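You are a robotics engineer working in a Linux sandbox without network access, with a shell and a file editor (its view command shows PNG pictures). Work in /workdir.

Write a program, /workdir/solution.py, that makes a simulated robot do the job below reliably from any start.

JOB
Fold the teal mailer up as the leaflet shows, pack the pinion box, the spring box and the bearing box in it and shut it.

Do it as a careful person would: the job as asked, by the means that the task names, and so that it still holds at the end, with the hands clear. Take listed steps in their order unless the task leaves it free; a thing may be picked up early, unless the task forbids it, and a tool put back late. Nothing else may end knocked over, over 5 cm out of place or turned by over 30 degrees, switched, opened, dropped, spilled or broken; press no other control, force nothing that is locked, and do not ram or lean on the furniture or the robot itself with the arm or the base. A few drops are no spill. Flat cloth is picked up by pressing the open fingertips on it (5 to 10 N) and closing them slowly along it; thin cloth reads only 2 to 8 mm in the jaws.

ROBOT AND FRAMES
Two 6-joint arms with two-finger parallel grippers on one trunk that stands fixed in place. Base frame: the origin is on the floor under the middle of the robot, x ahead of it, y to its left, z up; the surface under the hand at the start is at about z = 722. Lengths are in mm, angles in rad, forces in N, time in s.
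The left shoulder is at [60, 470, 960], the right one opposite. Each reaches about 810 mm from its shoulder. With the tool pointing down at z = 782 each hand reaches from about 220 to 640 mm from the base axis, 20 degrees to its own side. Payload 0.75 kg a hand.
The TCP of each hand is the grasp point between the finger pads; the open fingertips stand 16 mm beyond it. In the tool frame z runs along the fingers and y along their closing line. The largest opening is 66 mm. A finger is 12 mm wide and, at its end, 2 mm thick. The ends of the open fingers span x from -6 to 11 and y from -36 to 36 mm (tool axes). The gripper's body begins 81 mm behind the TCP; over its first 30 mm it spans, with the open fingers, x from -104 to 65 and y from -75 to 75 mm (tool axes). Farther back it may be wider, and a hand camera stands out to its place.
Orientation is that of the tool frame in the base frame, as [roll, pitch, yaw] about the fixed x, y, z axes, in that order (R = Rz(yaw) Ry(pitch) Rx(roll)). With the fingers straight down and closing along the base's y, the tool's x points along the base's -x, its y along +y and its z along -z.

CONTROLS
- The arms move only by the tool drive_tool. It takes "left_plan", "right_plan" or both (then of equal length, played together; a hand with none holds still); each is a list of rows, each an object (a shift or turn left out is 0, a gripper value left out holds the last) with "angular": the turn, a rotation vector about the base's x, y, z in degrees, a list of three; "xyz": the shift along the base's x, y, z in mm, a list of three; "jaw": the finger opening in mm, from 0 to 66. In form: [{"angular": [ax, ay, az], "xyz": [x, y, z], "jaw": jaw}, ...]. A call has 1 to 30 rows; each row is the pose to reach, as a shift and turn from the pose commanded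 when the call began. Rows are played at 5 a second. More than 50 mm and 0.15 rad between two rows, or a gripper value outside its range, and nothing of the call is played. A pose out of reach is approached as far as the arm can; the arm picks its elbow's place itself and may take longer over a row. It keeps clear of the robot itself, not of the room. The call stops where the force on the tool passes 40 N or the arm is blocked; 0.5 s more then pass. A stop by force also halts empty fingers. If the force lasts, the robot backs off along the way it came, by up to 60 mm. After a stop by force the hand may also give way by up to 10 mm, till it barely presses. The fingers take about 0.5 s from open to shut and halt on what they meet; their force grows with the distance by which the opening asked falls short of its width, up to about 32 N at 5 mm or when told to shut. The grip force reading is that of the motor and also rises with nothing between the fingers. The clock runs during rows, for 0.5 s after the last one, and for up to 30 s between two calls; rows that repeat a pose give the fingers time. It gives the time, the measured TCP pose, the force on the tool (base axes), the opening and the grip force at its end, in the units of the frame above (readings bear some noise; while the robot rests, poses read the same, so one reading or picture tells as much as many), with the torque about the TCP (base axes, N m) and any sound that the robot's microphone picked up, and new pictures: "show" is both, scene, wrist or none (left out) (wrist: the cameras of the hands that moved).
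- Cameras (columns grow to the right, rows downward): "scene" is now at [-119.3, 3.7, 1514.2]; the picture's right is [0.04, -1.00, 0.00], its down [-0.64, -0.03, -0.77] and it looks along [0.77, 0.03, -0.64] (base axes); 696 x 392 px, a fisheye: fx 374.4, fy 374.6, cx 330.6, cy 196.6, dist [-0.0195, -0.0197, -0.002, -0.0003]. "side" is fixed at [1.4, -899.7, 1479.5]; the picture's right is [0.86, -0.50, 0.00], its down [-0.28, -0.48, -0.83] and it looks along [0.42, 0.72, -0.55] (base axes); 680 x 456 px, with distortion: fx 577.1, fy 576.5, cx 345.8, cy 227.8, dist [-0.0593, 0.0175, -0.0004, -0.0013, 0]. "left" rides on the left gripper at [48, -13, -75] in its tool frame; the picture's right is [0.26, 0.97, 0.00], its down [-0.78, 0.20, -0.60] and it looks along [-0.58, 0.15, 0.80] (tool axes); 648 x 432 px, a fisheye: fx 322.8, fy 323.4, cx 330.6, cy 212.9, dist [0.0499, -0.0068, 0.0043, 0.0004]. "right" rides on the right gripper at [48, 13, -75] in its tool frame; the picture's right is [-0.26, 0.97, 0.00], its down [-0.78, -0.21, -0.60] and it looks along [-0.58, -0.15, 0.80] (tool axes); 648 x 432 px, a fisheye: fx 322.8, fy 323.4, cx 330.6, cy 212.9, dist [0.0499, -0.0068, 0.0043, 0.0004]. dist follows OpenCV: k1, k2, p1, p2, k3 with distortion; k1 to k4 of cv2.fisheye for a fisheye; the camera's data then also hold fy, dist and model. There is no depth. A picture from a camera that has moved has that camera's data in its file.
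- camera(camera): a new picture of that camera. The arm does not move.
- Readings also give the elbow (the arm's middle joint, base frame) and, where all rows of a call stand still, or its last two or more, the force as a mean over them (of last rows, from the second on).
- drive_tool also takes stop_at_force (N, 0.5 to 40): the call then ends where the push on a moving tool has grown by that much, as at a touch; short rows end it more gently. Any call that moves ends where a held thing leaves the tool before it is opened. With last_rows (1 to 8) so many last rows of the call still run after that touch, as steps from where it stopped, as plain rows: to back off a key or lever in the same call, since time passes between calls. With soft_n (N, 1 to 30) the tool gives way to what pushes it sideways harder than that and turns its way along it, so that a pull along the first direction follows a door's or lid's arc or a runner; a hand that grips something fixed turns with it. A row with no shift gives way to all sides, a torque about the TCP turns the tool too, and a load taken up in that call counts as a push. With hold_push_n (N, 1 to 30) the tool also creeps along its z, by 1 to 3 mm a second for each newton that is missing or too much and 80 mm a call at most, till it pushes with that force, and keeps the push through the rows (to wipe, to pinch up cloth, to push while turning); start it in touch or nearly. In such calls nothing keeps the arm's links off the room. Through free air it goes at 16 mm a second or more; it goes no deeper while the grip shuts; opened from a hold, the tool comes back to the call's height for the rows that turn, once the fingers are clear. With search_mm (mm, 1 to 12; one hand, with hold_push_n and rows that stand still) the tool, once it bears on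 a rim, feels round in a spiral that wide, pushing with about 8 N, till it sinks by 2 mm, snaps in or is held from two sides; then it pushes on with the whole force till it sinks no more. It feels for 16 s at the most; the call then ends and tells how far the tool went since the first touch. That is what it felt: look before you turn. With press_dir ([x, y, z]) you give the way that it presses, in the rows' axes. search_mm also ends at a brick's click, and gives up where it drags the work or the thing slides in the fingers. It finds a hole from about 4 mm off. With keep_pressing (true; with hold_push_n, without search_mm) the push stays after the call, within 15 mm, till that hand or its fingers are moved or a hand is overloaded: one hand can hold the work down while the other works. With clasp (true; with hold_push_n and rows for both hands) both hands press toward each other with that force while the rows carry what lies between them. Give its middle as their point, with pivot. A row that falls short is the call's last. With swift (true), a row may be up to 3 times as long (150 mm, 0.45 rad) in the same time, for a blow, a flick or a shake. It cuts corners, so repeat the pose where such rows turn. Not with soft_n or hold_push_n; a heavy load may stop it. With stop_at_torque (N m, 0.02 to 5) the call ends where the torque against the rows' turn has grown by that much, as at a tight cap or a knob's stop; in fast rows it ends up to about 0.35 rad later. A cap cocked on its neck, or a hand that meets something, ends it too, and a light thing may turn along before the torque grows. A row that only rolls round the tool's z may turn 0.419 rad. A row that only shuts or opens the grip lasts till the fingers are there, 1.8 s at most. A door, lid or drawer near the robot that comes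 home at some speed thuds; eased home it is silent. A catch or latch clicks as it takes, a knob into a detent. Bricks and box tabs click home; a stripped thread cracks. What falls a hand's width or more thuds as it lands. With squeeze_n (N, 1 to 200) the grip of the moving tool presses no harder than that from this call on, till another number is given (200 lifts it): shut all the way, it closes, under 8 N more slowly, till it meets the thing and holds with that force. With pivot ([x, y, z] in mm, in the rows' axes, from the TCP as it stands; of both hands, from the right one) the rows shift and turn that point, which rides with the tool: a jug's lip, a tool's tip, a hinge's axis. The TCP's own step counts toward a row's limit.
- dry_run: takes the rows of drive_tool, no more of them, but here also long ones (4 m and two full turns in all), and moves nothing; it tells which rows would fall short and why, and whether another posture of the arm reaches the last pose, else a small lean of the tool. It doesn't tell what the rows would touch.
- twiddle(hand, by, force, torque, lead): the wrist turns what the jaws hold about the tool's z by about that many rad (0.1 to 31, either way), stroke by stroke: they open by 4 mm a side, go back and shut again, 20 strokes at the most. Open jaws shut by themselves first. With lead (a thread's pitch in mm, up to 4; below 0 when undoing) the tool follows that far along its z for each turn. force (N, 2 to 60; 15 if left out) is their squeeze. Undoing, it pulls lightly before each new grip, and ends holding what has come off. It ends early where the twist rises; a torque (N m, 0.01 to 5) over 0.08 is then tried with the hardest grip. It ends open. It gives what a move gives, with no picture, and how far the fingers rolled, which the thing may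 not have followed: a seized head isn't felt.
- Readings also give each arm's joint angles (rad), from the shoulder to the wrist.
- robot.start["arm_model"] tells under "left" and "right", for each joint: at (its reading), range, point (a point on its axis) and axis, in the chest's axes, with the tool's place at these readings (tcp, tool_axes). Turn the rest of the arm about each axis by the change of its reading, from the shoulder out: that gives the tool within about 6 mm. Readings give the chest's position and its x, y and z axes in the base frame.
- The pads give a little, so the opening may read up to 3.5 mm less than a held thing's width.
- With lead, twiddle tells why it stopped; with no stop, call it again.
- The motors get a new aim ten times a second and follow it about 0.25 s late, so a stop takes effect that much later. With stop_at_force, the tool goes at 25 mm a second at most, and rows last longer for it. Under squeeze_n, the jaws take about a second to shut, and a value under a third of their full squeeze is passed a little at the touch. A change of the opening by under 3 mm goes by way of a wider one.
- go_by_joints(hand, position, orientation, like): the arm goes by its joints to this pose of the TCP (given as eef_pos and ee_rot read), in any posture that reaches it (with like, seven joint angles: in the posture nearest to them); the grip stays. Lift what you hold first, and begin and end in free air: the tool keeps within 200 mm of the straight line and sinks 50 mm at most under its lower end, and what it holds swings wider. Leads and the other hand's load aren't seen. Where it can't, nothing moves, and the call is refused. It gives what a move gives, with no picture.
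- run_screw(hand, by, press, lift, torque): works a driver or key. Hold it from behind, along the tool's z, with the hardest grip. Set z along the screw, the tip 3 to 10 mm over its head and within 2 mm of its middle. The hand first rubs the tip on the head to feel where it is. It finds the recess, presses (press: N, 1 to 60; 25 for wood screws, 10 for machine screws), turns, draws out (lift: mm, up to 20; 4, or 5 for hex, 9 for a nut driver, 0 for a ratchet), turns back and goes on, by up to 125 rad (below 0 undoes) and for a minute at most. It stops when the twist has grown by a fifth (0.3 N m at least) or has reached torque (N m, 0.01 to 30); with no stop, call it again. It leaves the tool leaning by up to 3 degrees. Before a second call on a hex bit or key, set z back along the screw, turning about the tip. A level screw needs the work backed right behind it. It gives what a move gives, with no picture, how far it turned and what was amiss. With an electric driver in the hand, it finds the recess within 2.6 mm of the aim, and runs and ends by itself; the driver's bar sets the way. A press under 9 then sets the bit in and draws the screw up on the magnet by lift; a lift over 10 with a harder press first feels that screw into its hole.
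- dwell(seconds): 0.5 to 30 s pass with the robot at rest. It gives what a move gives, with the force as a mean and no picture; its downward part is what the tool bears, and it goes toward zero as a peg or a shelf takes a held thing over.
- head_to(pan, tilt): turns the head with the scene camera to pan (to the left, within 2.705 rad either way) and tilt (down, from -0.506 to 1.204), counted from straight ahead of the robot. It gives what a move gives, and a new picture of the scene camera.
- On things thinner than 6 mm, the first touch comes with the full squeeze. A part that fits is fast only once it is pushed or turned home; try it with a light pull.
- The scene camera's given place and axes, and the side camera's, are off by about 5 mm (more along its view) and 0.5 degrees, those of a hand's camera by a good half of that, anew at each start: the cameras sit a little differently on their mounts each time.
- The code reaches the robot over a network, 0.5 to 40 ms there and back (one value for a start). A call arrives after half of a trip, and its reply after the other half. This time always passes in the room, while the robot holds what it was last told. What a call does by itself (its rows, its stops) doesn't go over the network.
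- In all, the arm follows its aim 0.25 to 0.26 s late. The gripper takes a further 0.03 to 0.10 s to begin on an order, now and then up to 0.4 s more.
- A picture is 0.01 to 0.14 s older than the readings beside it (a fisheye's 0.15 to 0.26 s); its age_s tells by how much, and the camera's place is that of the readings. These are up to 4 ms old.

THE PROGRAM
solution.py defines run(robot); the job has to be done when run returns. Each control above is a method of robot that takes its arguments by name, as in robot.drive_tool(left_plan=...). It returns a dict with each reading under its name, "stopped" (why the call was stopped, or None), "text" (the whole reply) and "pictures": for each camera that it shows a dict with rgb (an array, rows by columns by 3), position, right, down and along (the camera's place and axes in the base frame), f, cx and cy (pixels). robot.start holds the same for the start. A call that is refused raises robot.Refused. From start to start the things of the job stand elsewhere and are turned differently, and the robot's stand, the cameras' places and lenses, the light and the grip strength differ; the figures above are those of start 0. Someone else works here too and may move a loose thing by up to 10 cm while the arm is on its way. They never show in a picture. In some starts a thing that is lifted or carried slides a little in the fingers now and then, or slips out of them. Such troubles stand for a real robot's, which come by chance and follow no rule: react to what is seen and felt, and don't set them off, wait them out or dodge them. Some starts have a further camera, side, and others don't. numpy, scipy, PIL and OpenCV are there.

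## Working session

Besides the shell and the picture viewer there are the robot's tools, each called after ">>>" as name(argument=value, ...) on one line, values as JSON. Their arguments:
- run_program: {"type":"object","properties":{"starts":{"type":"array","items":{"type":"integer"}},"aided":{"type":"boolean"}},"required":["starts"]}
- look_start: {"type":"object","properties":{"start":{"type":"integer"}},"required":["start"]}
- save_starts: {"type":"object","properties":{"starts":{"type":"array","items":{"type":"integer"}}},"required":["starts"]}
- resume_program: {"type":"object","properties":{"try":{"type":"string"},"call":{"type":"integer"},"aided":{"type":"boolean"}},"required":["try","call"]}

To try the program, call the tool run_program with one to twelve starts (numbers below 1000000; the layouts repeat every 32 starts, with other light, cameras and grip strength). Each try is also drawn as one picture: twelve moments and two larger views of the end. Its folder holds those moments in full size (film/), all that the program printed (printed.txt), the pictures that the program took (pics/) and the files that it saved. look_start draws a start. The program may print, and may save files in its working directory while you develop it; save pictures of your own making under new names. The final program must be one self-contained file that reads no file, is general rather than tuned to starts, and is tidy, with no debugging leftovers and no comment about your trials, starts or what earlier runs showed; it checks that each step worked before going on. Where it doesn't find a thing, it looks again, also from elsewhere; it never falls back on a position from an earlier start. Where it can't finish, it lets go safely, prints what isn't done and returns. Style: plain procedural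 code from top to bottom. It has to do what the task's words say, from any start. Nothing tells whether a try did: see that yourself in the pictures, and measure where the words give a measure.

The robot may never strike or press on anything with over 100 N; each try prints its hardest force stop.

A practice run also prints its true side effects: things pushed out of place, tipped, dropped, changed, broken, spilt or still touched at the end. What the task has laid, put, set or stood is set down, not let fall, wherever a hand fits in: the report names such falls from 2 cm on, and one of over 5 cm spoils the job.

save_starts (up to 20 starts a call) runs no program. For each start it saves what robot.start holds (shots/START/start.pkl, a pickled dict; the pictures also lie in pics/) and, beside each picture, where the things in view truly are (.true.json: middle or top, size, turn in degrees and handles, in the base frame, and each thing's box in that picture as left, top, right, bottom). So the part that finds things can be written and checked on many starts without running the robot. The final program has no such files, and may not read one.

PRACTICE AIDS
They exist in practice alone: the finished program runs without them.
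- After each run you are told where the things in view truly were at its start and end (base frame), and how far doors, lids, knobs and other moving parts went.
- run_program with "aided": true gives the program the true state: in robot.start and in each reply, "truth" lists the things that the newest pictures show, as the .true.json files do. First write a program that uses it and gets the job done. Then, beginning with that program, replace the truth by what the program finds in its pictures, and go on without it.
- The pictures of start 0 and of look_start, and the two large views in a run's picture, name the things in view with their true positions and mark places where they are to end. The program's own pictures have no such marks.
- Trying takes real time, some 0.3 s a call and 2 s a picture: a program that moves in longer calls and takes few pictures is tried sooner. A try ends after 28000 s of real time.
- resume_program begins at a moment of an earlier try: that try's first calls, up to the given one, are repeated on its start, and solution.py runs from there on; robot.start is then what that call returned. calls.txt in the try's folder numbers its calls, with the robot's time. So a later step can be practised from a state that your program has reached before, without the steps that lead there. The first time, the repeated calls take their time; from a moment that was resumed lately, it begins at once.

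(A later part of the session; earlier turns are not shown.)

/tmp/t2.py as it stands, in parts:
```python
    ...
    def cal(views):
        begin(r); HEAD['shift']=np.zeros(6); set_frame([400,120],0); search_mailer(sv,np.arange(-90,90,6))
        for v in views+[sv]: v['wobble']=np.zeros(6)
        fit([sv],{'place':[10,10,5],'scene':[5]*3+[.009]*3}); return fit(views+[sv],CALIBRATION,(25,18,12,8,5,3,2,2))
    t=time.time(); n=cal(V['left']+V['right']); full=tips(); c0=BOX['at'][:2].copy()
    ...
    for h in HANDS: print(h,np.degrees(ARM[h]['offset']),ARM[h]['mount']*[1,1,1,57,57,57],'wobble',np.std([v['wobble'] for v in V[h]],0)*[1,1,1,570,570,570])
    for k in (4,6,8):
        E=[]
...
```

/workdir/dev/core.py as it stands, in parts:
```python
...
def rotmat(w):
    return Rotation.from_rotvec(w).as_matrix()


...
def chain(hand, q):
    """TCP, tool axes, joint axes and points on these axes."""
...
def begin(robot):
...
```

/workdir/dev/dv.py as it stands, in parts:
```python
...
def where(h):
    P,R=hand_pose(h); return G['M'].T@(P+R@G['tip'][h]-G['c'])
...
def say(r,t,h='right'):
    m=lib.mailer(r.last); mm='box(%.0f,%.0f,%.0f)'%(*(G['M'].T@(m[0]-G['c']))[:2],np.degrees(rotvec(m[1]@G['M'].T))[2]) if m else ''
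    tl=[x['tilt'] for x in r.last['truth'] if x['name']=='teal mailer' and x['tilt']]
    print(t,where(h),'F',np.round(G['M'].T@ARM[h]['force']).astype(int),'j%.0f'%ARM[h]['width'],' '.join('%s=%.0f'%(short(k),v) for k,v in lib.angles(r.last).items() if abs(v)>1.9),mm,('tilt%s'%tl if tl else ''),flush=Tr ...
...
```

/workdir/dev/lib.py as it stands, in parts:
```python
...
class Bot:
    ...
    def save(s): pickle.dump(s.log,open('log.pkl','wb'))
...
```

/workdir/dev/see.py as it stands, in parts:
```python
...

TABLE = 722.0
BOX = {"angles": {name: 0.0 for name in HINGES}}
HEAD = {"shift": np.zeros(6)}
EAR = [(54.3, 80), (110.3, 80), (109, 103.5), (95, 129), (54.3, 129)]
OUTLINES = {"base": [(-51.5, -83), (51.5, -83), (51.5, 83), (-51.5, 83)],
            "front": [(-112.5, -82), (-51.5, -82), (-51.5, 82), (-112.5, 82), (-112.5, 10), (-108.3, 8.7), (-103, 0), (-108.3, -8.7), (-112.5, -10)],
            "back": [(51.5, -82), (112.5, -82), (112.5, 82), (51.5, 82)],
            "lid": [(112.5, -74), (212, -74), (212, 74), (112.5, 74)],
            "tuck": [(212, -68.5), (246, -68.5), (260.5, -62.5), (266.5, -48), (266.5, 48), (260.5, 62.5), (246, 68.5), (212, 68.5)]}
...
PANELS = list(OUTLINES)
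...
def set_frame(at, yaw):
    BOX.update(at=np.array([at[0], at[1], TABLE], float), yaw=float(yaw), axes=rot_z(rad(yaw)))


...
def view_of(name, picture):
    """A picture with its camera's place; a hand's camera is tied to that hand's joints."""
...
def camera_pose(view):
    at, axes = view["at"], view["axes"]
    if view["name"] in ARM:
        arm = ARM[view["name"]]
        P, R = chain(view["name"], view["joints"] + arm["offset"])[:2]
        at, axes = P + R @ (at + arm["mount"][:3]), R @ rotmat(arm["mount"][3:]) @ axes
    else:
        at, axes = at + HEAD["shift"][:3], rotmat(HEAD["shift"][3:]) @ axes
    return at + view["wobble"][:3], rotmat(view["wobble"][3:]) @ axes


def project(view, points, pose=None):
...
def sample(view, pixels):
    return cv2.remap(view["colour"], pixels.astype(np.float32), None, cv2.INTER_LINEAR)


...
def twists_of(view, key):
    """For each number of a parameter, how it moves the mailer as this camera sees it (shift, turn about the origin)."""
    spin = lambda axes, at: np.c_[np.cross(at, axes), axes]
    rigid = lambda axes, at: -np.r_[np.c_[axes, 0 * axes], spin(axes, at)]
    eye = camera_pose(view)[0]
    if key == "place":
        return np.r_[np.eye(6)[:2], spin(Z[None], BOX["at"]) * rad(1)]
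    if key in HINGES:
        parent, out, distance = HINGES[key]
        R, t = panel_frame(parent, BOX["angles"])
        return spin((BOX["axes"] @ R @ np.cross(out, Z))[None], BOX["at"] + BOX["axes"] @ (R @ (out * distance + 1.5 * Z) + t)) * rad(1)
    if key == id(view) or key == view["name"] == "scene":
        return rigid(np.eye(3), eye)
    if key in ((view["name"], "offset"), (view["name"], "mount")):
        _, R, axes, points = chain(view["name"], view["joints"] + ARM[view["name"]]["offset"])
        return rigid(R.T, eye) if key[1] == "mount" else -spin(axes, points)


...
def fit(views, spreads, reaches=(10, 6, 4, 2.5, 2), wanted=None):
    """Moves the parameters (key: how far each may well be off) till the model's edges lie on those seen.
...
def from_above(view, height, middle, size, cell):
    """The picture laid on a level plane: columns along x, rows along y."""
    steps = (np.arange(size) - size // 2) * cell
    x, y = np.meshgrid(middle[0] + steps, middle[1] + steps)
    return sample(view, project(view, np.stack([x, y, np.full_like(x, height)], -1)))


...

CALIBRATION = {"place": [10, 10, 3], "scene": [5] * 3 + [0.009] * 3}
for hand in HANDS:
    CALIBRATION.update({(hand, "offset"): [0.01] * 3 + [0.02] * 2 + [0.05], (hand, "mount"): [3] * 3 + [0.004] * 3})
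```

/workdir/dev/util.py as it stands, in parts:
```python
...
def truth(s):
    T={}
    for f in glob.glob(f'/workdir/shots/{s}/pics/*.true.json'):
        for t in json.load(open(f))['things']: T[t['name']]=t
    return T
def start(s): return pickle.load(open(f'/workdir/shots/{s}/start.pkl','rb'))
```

View /tmp/m.png

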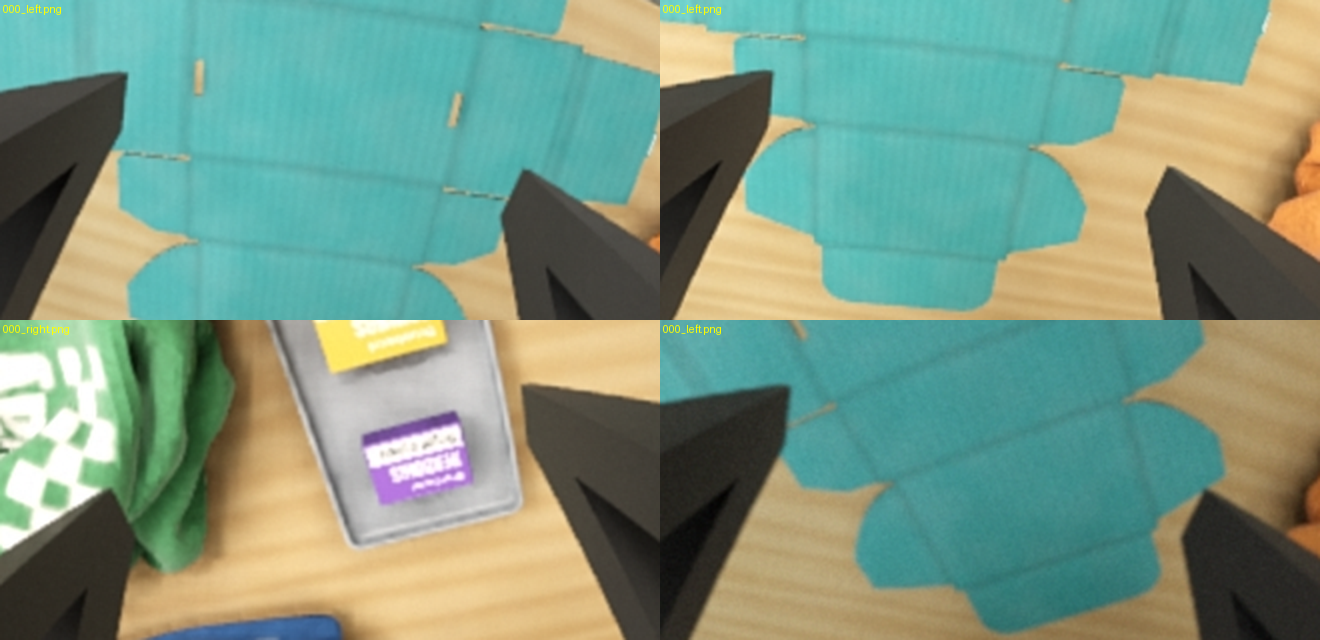

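```bash
cd /workdir; cat > /tmp/t3.py <<'E'
import sys,time,pickle,glob; sys.path.insert(0,'/workdir/dev')
from see import *; import util
np.set_printoptions(precision=2,suppress=True,linewidth=200)
class R: pass
xs=np.arange(-30,25,0.1); zs=np.arange(-30,30,0.1); Xg,Zg=np.meshgrid(xs,zs)
acc={}
for s in range(32):
    st=util.start(s); r=R(); r.start=st; begin(r)
    for h in HANDS:
        v=view_of(h,st['pictures'][h])
        if s<2: print(h,v['at'],v['f'],v['cx'],v['cy'],ARM[h]['width'])
        for sg in (1,-1):
            c=sample(v,project(v,np.stack([Xg,0*Xg+33*sg,Zg],-1),(v['at'],v['axes'])))
            m=(c.max(-1)<105)&(np.ptp(c,axis=-1)<45)
            # per picture: tip end (z) at x in 0..4, far edge (x) at z=0 and -15
            try:
                ze=[zs[np.where(m[:,np.argmin(abs(xs-x))]&(zs<26))[0].max()] for x in (0.5,3.5)]
                xe=[xs[np.where(m[np.argmin(abs(zs-z))])[0].min()] for z in (8,-2,-12)]
                xu=[xs[np.where(m[np.argmin(abs(zs-z))])[0].max()] for z in (12,8)]
                acc.setdefault((h,sg),[]).append(ze+xe+xu)
            except ValueError: pass
for k,a in acc.items(): a=np.array(a); print(k,len(a),np.median(a,0),1.48*np.median(abs(a-np.median(a,0)),0))
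E
python3 /tmp/t3.py
```

```text
left [ 47.93 -12.46 -74.77] 322.8 330.6 212.9 66.0
right [ 47.48  12.66 -75.07] 322.8 330.6 212.9 66.0
left [ 48.3  -12.86 -74.61] 322.8 330.6 212.9 66.0
right [ 49.18  12.36 -75.04] 322.8 330.6 212.9 66.0
('left', 1) 28 [17.5  17.65 -3.95 -6.05 -8.2  10.   11.35] [6.44 4.81 3.33 3.33 3.03 2.22 2.  ]
('left', -1) 26 [19.15 19.05 -4.25 -6.15 -6.9   9.75 11.4 ] [6.81 6.81 3.48 4.37 3.77 1.48 1.78]
('right', -1) 32 [15.8  15.35 -4.   -4.5  -6.65 14.1  14.45] [6.81 4.51 5.77 4.59 3.92 9.99 5.4 ]
('right', 1) 25 [ 18.1  17.4  -4.4  -5.6 -12.2   9.   10.7] [ 9.03  5.62  7.25  7.7  12.73  1.92  2.37]
```

```bash
cd /workdir; cat > /tmp/t3.py <<'E'
import sys,time,pickle,glob; sys.path.insert(0,'/workdir/dev')
from see import *; import util
from PIL import Image
np.set_printoptions(precision=2,suppress=True,linewidth=200)
class R: pass
def fingers(v,grey,xa=7,xb=-3,m=0.17,mu=0.33):
    P=[];N=[]
    for y in (33,-33):
        for x in np.linspace(xb+2,xa-2,8): P.append((x,y,16)); N.append((0,0,1))
        for z in np.linspace(14,-10,8): P.append((xb-m*(16-z),y,z)); N.append((-1,0,m))
    P=np.array(P,float);N=np.array(N,float)
    def px(t,Q): return project(v,Q[None]-t[:,None],(v['at'],v['axes']))
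    z0=np.zeros((1,3)); a=px(z0,P)[0]; tg=px(z0,P+np.cross(N,[0,1,0])*.1)[0]-a; n=tg[:,::-1]*[1,-1]; n/=np.linalg.norm(n,axis=1)[:,None]; n*=np.sign(((px(z0,P+N*.1)[0]-a)*n).sum(1))[:,None]
    t=np.zeros(3); grid=np.stack(np.meshgrid(*[np.arange(-6,7)]*3),-1).reshape(-1,3)
    for step,w in ((1.5,3),(0.5,1.5),(0.12,1.2)):
        c=t+grid*step; u=px(c,P); g=lambda u:cv2.remap(grey,u.astype(np.float32),None,cv2.INTER_LINEAR)
        o,i=g(u+w*n),g(u-w*n); sc=np.sqrt(np.maximum(o-i,0)).mean(1); t=c[sc.argmax()]
    return t,sc.max(),px(t[None],P)[0]
D={h:[] for h in HANDS}; V=[]
for s in range(32):
    st=util.start(s); r=R(); r.start=st; begin(r)
    for h in HANDS: v=view_of(h,st['pictures'][h]); V.append((s,h,v,v['colour'].max(-1)))
print(set((v['f'],v['cx'],v['cy']) for _,_,v,_ in V))
for m in (0.1,0.15,0.2,0.25):
    o=[fingers(v,g,m=m) for s,h,v,g in V[::2]]; print(m,np.mean([a[1] for a in o]),np.median([a[0] for a in o],0),np.std([a[0] for a in o],0))
ims=[]
for s,h,v,g in V[:4]:
    t,sc,u=fingers(v,g); im=cv2.resize(v['rgb'],None,fx=2,fy=2,interpolation=cv2.INTER_CUBIC)
    for p in u: cv2.circle(im,tuple(np.int32((p+.5)*2)),1,(255,0,0),-1)
    ims.append(im[200:520,340:1000])
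Image.fromarray(np.vstack([np.hstack(ims[:2]),np.hstack(ims[2:])])).save('/tmp/m.png')
for m in (0.17,):
    for k in (0,1):
        o=np.array([fingers(v,g,m=m)[0] for s,h,v,g in V[k::2]]); print(np.median(o,0),o.mean(0),o.std(0),o[7],o[27])
E
python3 /tmp/t3.py
```

```text
{(322.8, 330.6, 212.9)}
0.1 8.685108 [-0.93  0.32 -1.51] [2.07 1.84 2.84]
0.15 8.919193 [-1.62  0.32 -1.56] [2.07 1.85 2.85]
0.2 8.921515 [-2.19  0.26 -1.57] [2.11 1.87 2.85]
0.25 8.652395 [-2.82  0.25 -1.62] [2.1  1.87 2.88]
[-1.93  0.32 -1.51] [-1.49  0.26 -1.3 ] [2.07 1.84 2.85] [ 0.5   2.62 -2.76] [-3.    0.12  3.24]
[-1.31  0.   -0.06] [-1.56  0.04  0.18] [2.51 1.64 4.04] [-2.62  0.38  1.62] [-5.5   0.62  5.  ]
```

View /tmp/m.png

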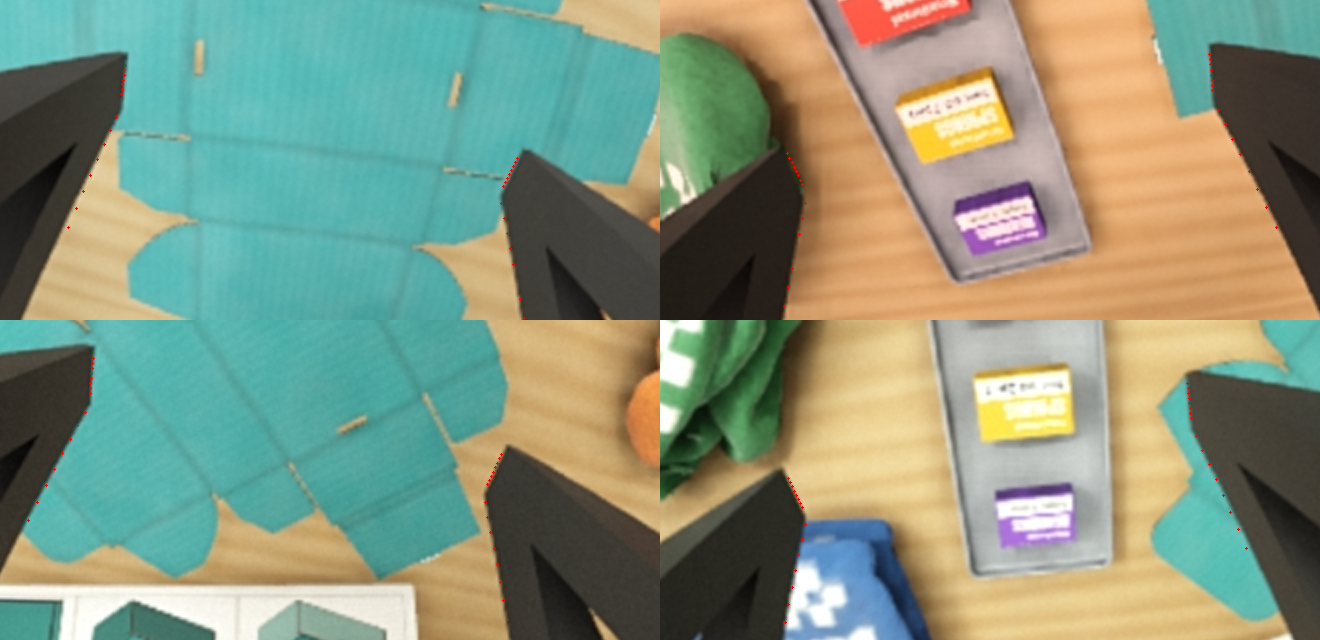

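```bash
cd /workdir; python3 - <<'E'
s=open('/tmp/t3.py').read()
s=s.replace("def fingers(v,grey,xa=7,xb=-3,m=0.17,mu=0.33):","def fingers(v,grey,xa=8.6,xb=-1.4,m=0.17,my=0,zt=16.5):").replace("P.append((x,y,16))","P.append((x,y,zt))").replace("P.append((xb-m*(16-z),y,z))","P.append((xb-m*(16-z),y+np.sign(y)*my*(16-z),z))")
s=s[:s.index("for m in (0.1,")]+'''
for m,my in ((0.17,0),(0.2,0.03),(0.23,0.06),(0.26,0.09),(0.2,0.06),(0.26,0.06),(0.3,0.12),(0.34,0.15)):
    o=[fingers(v,g,m=m,my=my) for s,h,v,g in V]; t=np.array([a[0] for a in o]); print(m,my,'%.2f'%np.mean([a[1] for a in o]),t.mean(0),t.std(0),(t[[14,15,54,55]]-[[3,2.5,-3.1],[.1,.2,3.1],[-1.1,.6,3],[-4,.4,6.9]]).mean(0))
'''
open('/tmp/t4.py','w').write(s)
E
python3 /tmp/t4.py
```

```text
{(322.8, 330.6, 212.9)}
0.17 0 8.80 [ 0.16  0.13 -0.1 ] [2.3  1.75 3.63] [-0.47 -0.02 -0.17]
0.2 0.03 9.10 [ 0.52  0.13 -0.09] [2.29 1.75 3.59] [-0.06 -0.05 -0.1 ]
0.23 0.06 9.21 [ 0.92  0.15 -0.08] [2.3  1.75 3.6 ] [ 0.32  0.01 -0.16]
0.26 0.09 9.07 [ 1.36  0.13 -0.15] [2.34 1.76 3.6 ] [ 0.72 -0.05 -0.19]
0.2 0.06 8.95 [ 1.35  0.14 -0.1 ] [2.33 1.75 3.61] [ 0.67 -0.02 -0.15]
0.26 0.06 9.37 [ 0.49  0.14 -0.07] [2.31 1.75 3.63] [-0.06 -0.05 -0.07]
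0.3 0.12 8.84 [ 1.6   0.14 -0.14] [2.35 1.77 3.61] [ 0.91 -0.02 -0.26]
0.34 0.15 8.53 [ 1.83  0.15 -0.15] [2.37 1.78 3.66] [ 1.22 -0.02 -0.2 ]
```

```bash
cd /workdir; python3 - <<'E'
s=open('dev/see.py').read()
s=s.replace('''        at, axes = P + R @ (at + arm["mount"][:3]), R @ rotmat(arm["mount"][3:]) @ axes
''','''        turn = R @ rotmat(arm["mount"][3:])
        at, axes = P + R @ TIP + turn @ (at + arm["mount"][:3] - TIP), turn @ axes
''')
s=s.replace('''        _, R, axes, points = chain(view["name"], view["joints"] + ARM[view["name"]]["offset"])
        return rigid(R.T, eye) if''','''        P, R, axes, points = chain(view["name"], view["joints"] + ARM[view["name"]]["offset"])
        return rigid(R.T, P + R @ TIP) if''')
s=s.replace('TABLE = 722.0\n','TABLE = 722.0\nTIP = np.array([2.0, 0, 16])\n')
s=s.replace('(hand, "mount"): [3] * 3','(hand, "mount"): [0.3] * 3')
s=s.replace('''CALIBRATION = {''','''def find_fingers(views):
    """How far a hand's camera sits off its given place, from the outline of the open fingertips in its pictures."""
    view, pose = dict(views[0], colour=np.mean([v["colour"].max(-1) for v in views], 0)), (views[0]["at"], views[0]["axes"])
    ends = [(x, s * 33, 16.5, 0, 0, 1) for s in (1, -1) for x in np.linspace(0.3, 6.3, 8)]
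    flanks = [(-1.7 - 0.26 * d, s * (33 + 0.06 * d), 16 - d, -1, 0, 0.26) for s in (1, -1) for d in np.linspace(2, 26, 8)]
    points, out = np.split(np.array(ends + flanks), 2, axis=1)
    pixels = project(view, points, pose)
    normal = (project(view, points + 0.1 * np.cross(out, Y), pose) - pixels)[:, ::-1] * [1, -1]
    normal *= (np.sign(((project(view, points + 0.1 * out, pose) - pixels) * normal).sum(1)) / np.linalg.norm(normal, axis=1))[:, None]
    shift, grid = np.zeros(3), np.mgrid[-7:8, -7:8, -7:8].reshape(3, -1).T
    for step, width in ((1.7, 3), (0.5, 1.5), (0.12, 1.2)):
        trials = shift + grid * step
        pixels = project(view, points - trials[:, None], pose)
        contrast = sample(view, pixels + width * normal) - sample(view, pixels - width * normal)
        shift = trials[np.sqrt(np.maximum(contrast, 0)).mean(1).argmax()]
    return shift


CALIBRATION = {''')
open('dev/see.py','w').write(s)
s=open('/tmp/t2.py').read()
s=s.replace("        fit([sv],{","        for h in HANDS: ARM[h]['mount'][:3]=find_fingers([v for v in views if v['name']==h])\n        fit([sv],{").replace("(25,18,12,8,5,3,2,2)","(25,15,8,5,3,2,2)").replace("for k in (4,6,8)","for k in (3,4,6)")
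open('/tmp/t2.py','w').write(s)
E
python3 /tmp/t2.py
```

```text
7 [10013  1248] [-6.4  0.2] 0.05857439792143282 8.7s
left [ 0.5 -0.3  0.6 -0.7  0.8 -2.9] [ 2.6  2.6 -2.5 -0.1 -0.2  0. ] wobble [0.7 0.5 0.4 0.4 0.6 0.8]
right [ 0.2 -0.8  1.1 -0.1  0.6  3.8] [ 0.1  0.1  3.2 -0.2 -0.   0. ] wobble [0.4 0.4 0.5 0.7 0.6 0.9]
3 [2.1 1.7 2.9 1.8 2.2 2.3] [2.4 2.5 1.8 2.7 2.9] 3.4956683814930223
4 [1.3 1.2 2.  1.1 1.7 1.6] [1.4 1.  1.  1.4 1.3] 3.593567133782999
6 [1.4 0.9 2.1 1.1 1.7 1.8] [1.2 1.5 1.3 1.5 1.5] 3.2352625046833254
27 [9217 1108] [-1.3  1.2] 0.41017333723971205 10.3s
left [-0.3 -0.6  0.9  0.6 -0.4 -2.5] [-1.4  0.3  3.4  0.  -0.3  0. ] wobble [0.3 0.5 0.4 0.4 0.4 0.6]
right [ 0.9 -0.3  0.1 -0.9 -0.9 -1.4] [-3.7  1.2  5.4 -0.4 -0.  -0. ] wobble [0.3 0.6 0.5 0.6 0.4 0.4]
3 [1.9 1.9 2.8 1.7 2.1 2.3] [1.8 2.1 2.1 1.9 1.9] 4.414772970580999
4 [1.2 1.3 2.1 1.1 1.5 1.4] [1.2 1.8 1.7 1.1 1.8] 3.102326987657921
6 [1.2 0.5 2.3 0.8 1.1 1.6] [1.  1.1 1.4 0.8 1.4] 4.006759373965149
```

```bash
cd /workdir; cat > /tmp/t5.py <<'E'
import sys,time; sys.path.insert(0,'/workdir/dev')
from see import *; import util
from PIL import Image
np.set_printoptions(precision=0,suppress=True,linewidth=200)
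class R: pass
ims=[]
for s in range(32):
    st=util.start(s); r=R(); r.start=st; begin(r); HEAD['shift']=np.zeros(6); A=util.truth(s); T=A['teal mailer']
    v=view_of('scene',st['pictures']['scene']); set_frame(T['centre'],T['yaw']+90)
    n=fit([v],{'scene':[5]*3+[.009]*3},(25,15,8,4,2))
    c=from_above(v,TABLE,[450,100],260,4.0); R_,G_,B_=c[...,0],c[...,1],c[...,2]
    org=cv2.morphologyEx(((R_>1.55*G_)&(R_>2.6*B_)&(R_>90)).astype(np.uint8),cv2.MORPH_OPEN,np.ones((3,3))); yy,xx=np.where(org); P=np.c_[450+(xx-130)*4,100+(yy-130)*4]; P=P[P[:,1]>250]
    t=A['order tray']; a=rad(t['yaw']); C=np.array([[t['centre'][0]+i*50*np.cos(a)-j*125*np.sin(a),t['centre'][1]+i*50*np.sin(a)+j*125*np.cos(a)] for i in (1,-1) for j in (1,-1)])
    W=np.vstack([np.c_[OUTLINES[k],np.zeros(len(OUTLINES[k]))] for k in PANELS])@BOX['axes'].T+BOX['at']
    near=P[(P[:,0]<460)]
    print(s,'c',np.array(T['centre'][:2]),'psi %.0f'%BOX['yaw'],'blank x %.0f..%.0f y %.0f..%.0f'%(W[:,0].min(),W[:,0].max(),W[:,1].min(),W[:,1].max()),'tray edge',C[C[:,1].argsort()[-2:]].ravel(),'shirt',near[near[:,1].argmin()] if len(near) else None, 'gap %.0f'%(near[:,1].min()-C[:,1].max()) if len(near) else '')
    im=np.ascontiguousarray(c.transpose(1,0,2)[::-1,::-1].astype(np.uint8))[40:200,15:245].copy(); cv2.putText(im,str(s),(3,14),0,.5,(255,255,0)); cv2.line(im,(0,129-38-40),(230,129-38-40),(255,0,0)); ims.append(im)
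Image.fromarray(np.vstack([np.hstack((ims+[ims[0]*0]*4)[i:i+6]) for i in range(0,36,6)])).save('/tmp/m.png')
E
python3 /tmp/t5.py
```

```text
0 c [404. 142.] psi 8 blank x 281..675 y -73..357 tray edge [ 316. -147.  565. -121.] shirt [458 392] gap 513
1 c [402. 169.] psi -48 blank x 214..623 y -66..344 tray edge [542. -95. 293. -73.] shirt [390 412] gap 485
2 c [279. 189.] psi -28 blank x 134..538 y -19..397 tray edge [502. -95. 253. -82.] shirt [310 420] gap 502
3 c [364.  96.] psi 34 blank x 208..615 y -105..305 tray edge [ 315. -120.  565. -120.] shirt [410 368] gap 488Traceback (most recent call last):
  File "/tmp/t5.py", line 13, in <module>
    t=A['order tray']; a=rad(t['yaw']); C=np.array([[t['centre'][0]+i*50*np.cos(a)-j*125*np.sin(a),t['centre'][1]+i*50*np.sin(a)+j*125*np.cos(a)] for i in (1,-1) for j in (1,-1)])
      ~^^^^^^^^^^^^^^
KeyError: 'order tray'
```

View /tmp/m.png

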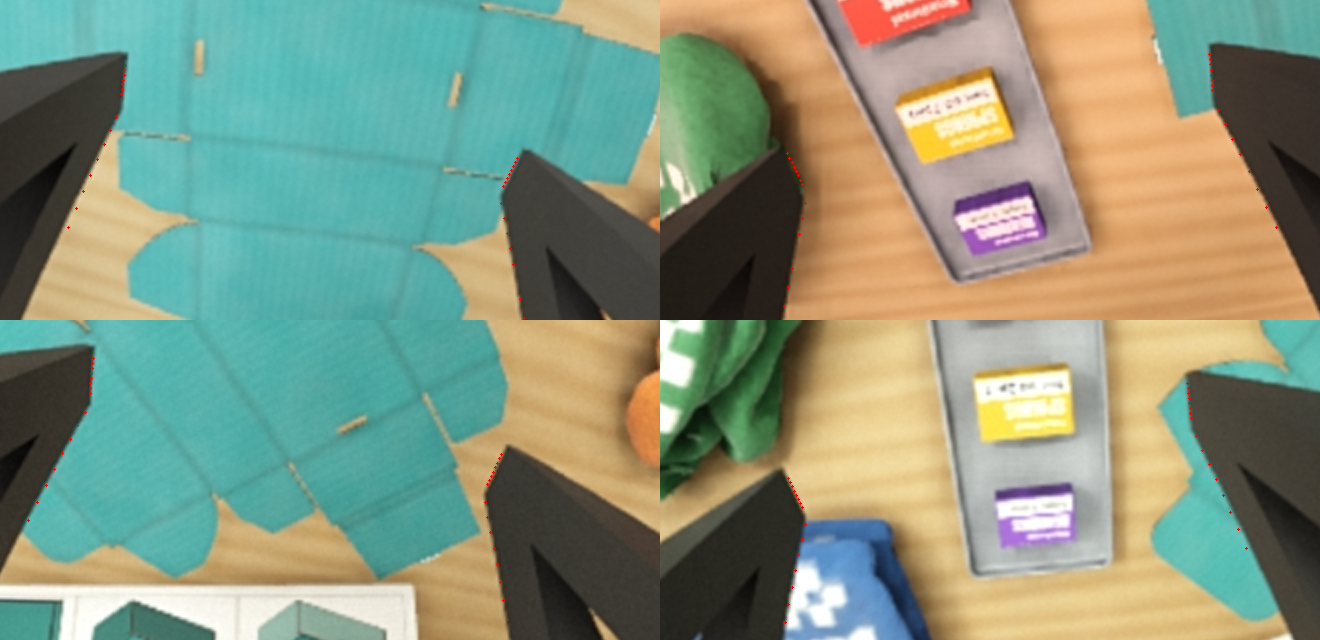

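```bash
cd /workdir; ls; ls dev; wc -l dev/*.py
```

```text
dev
pics
runs
shots
solution.py
start0
__pycache__
blank.png
cal1.pkl
calposes.py
coll.py
core.py
dv.py
flat.py
job.py
kin.py
lib.py
lid_ok.py
model.py
mont.py
off.py
pr.sh
see.py
util.py
    0 dev/calposes.py
   49 dev/coll.py
  222 dev/core.py
  109 dev/dv.py
   49 dev/flat.py
  392 dev/job.py
   36 dev/kin.py
  102 dev/lib.py
   18 dev/lid_ok.py
   25 dev/model.py
   17 dev/mont.py
   39 dev/off.py
  277 dev/see.py
   30 dev/util.py
 1365 total
```

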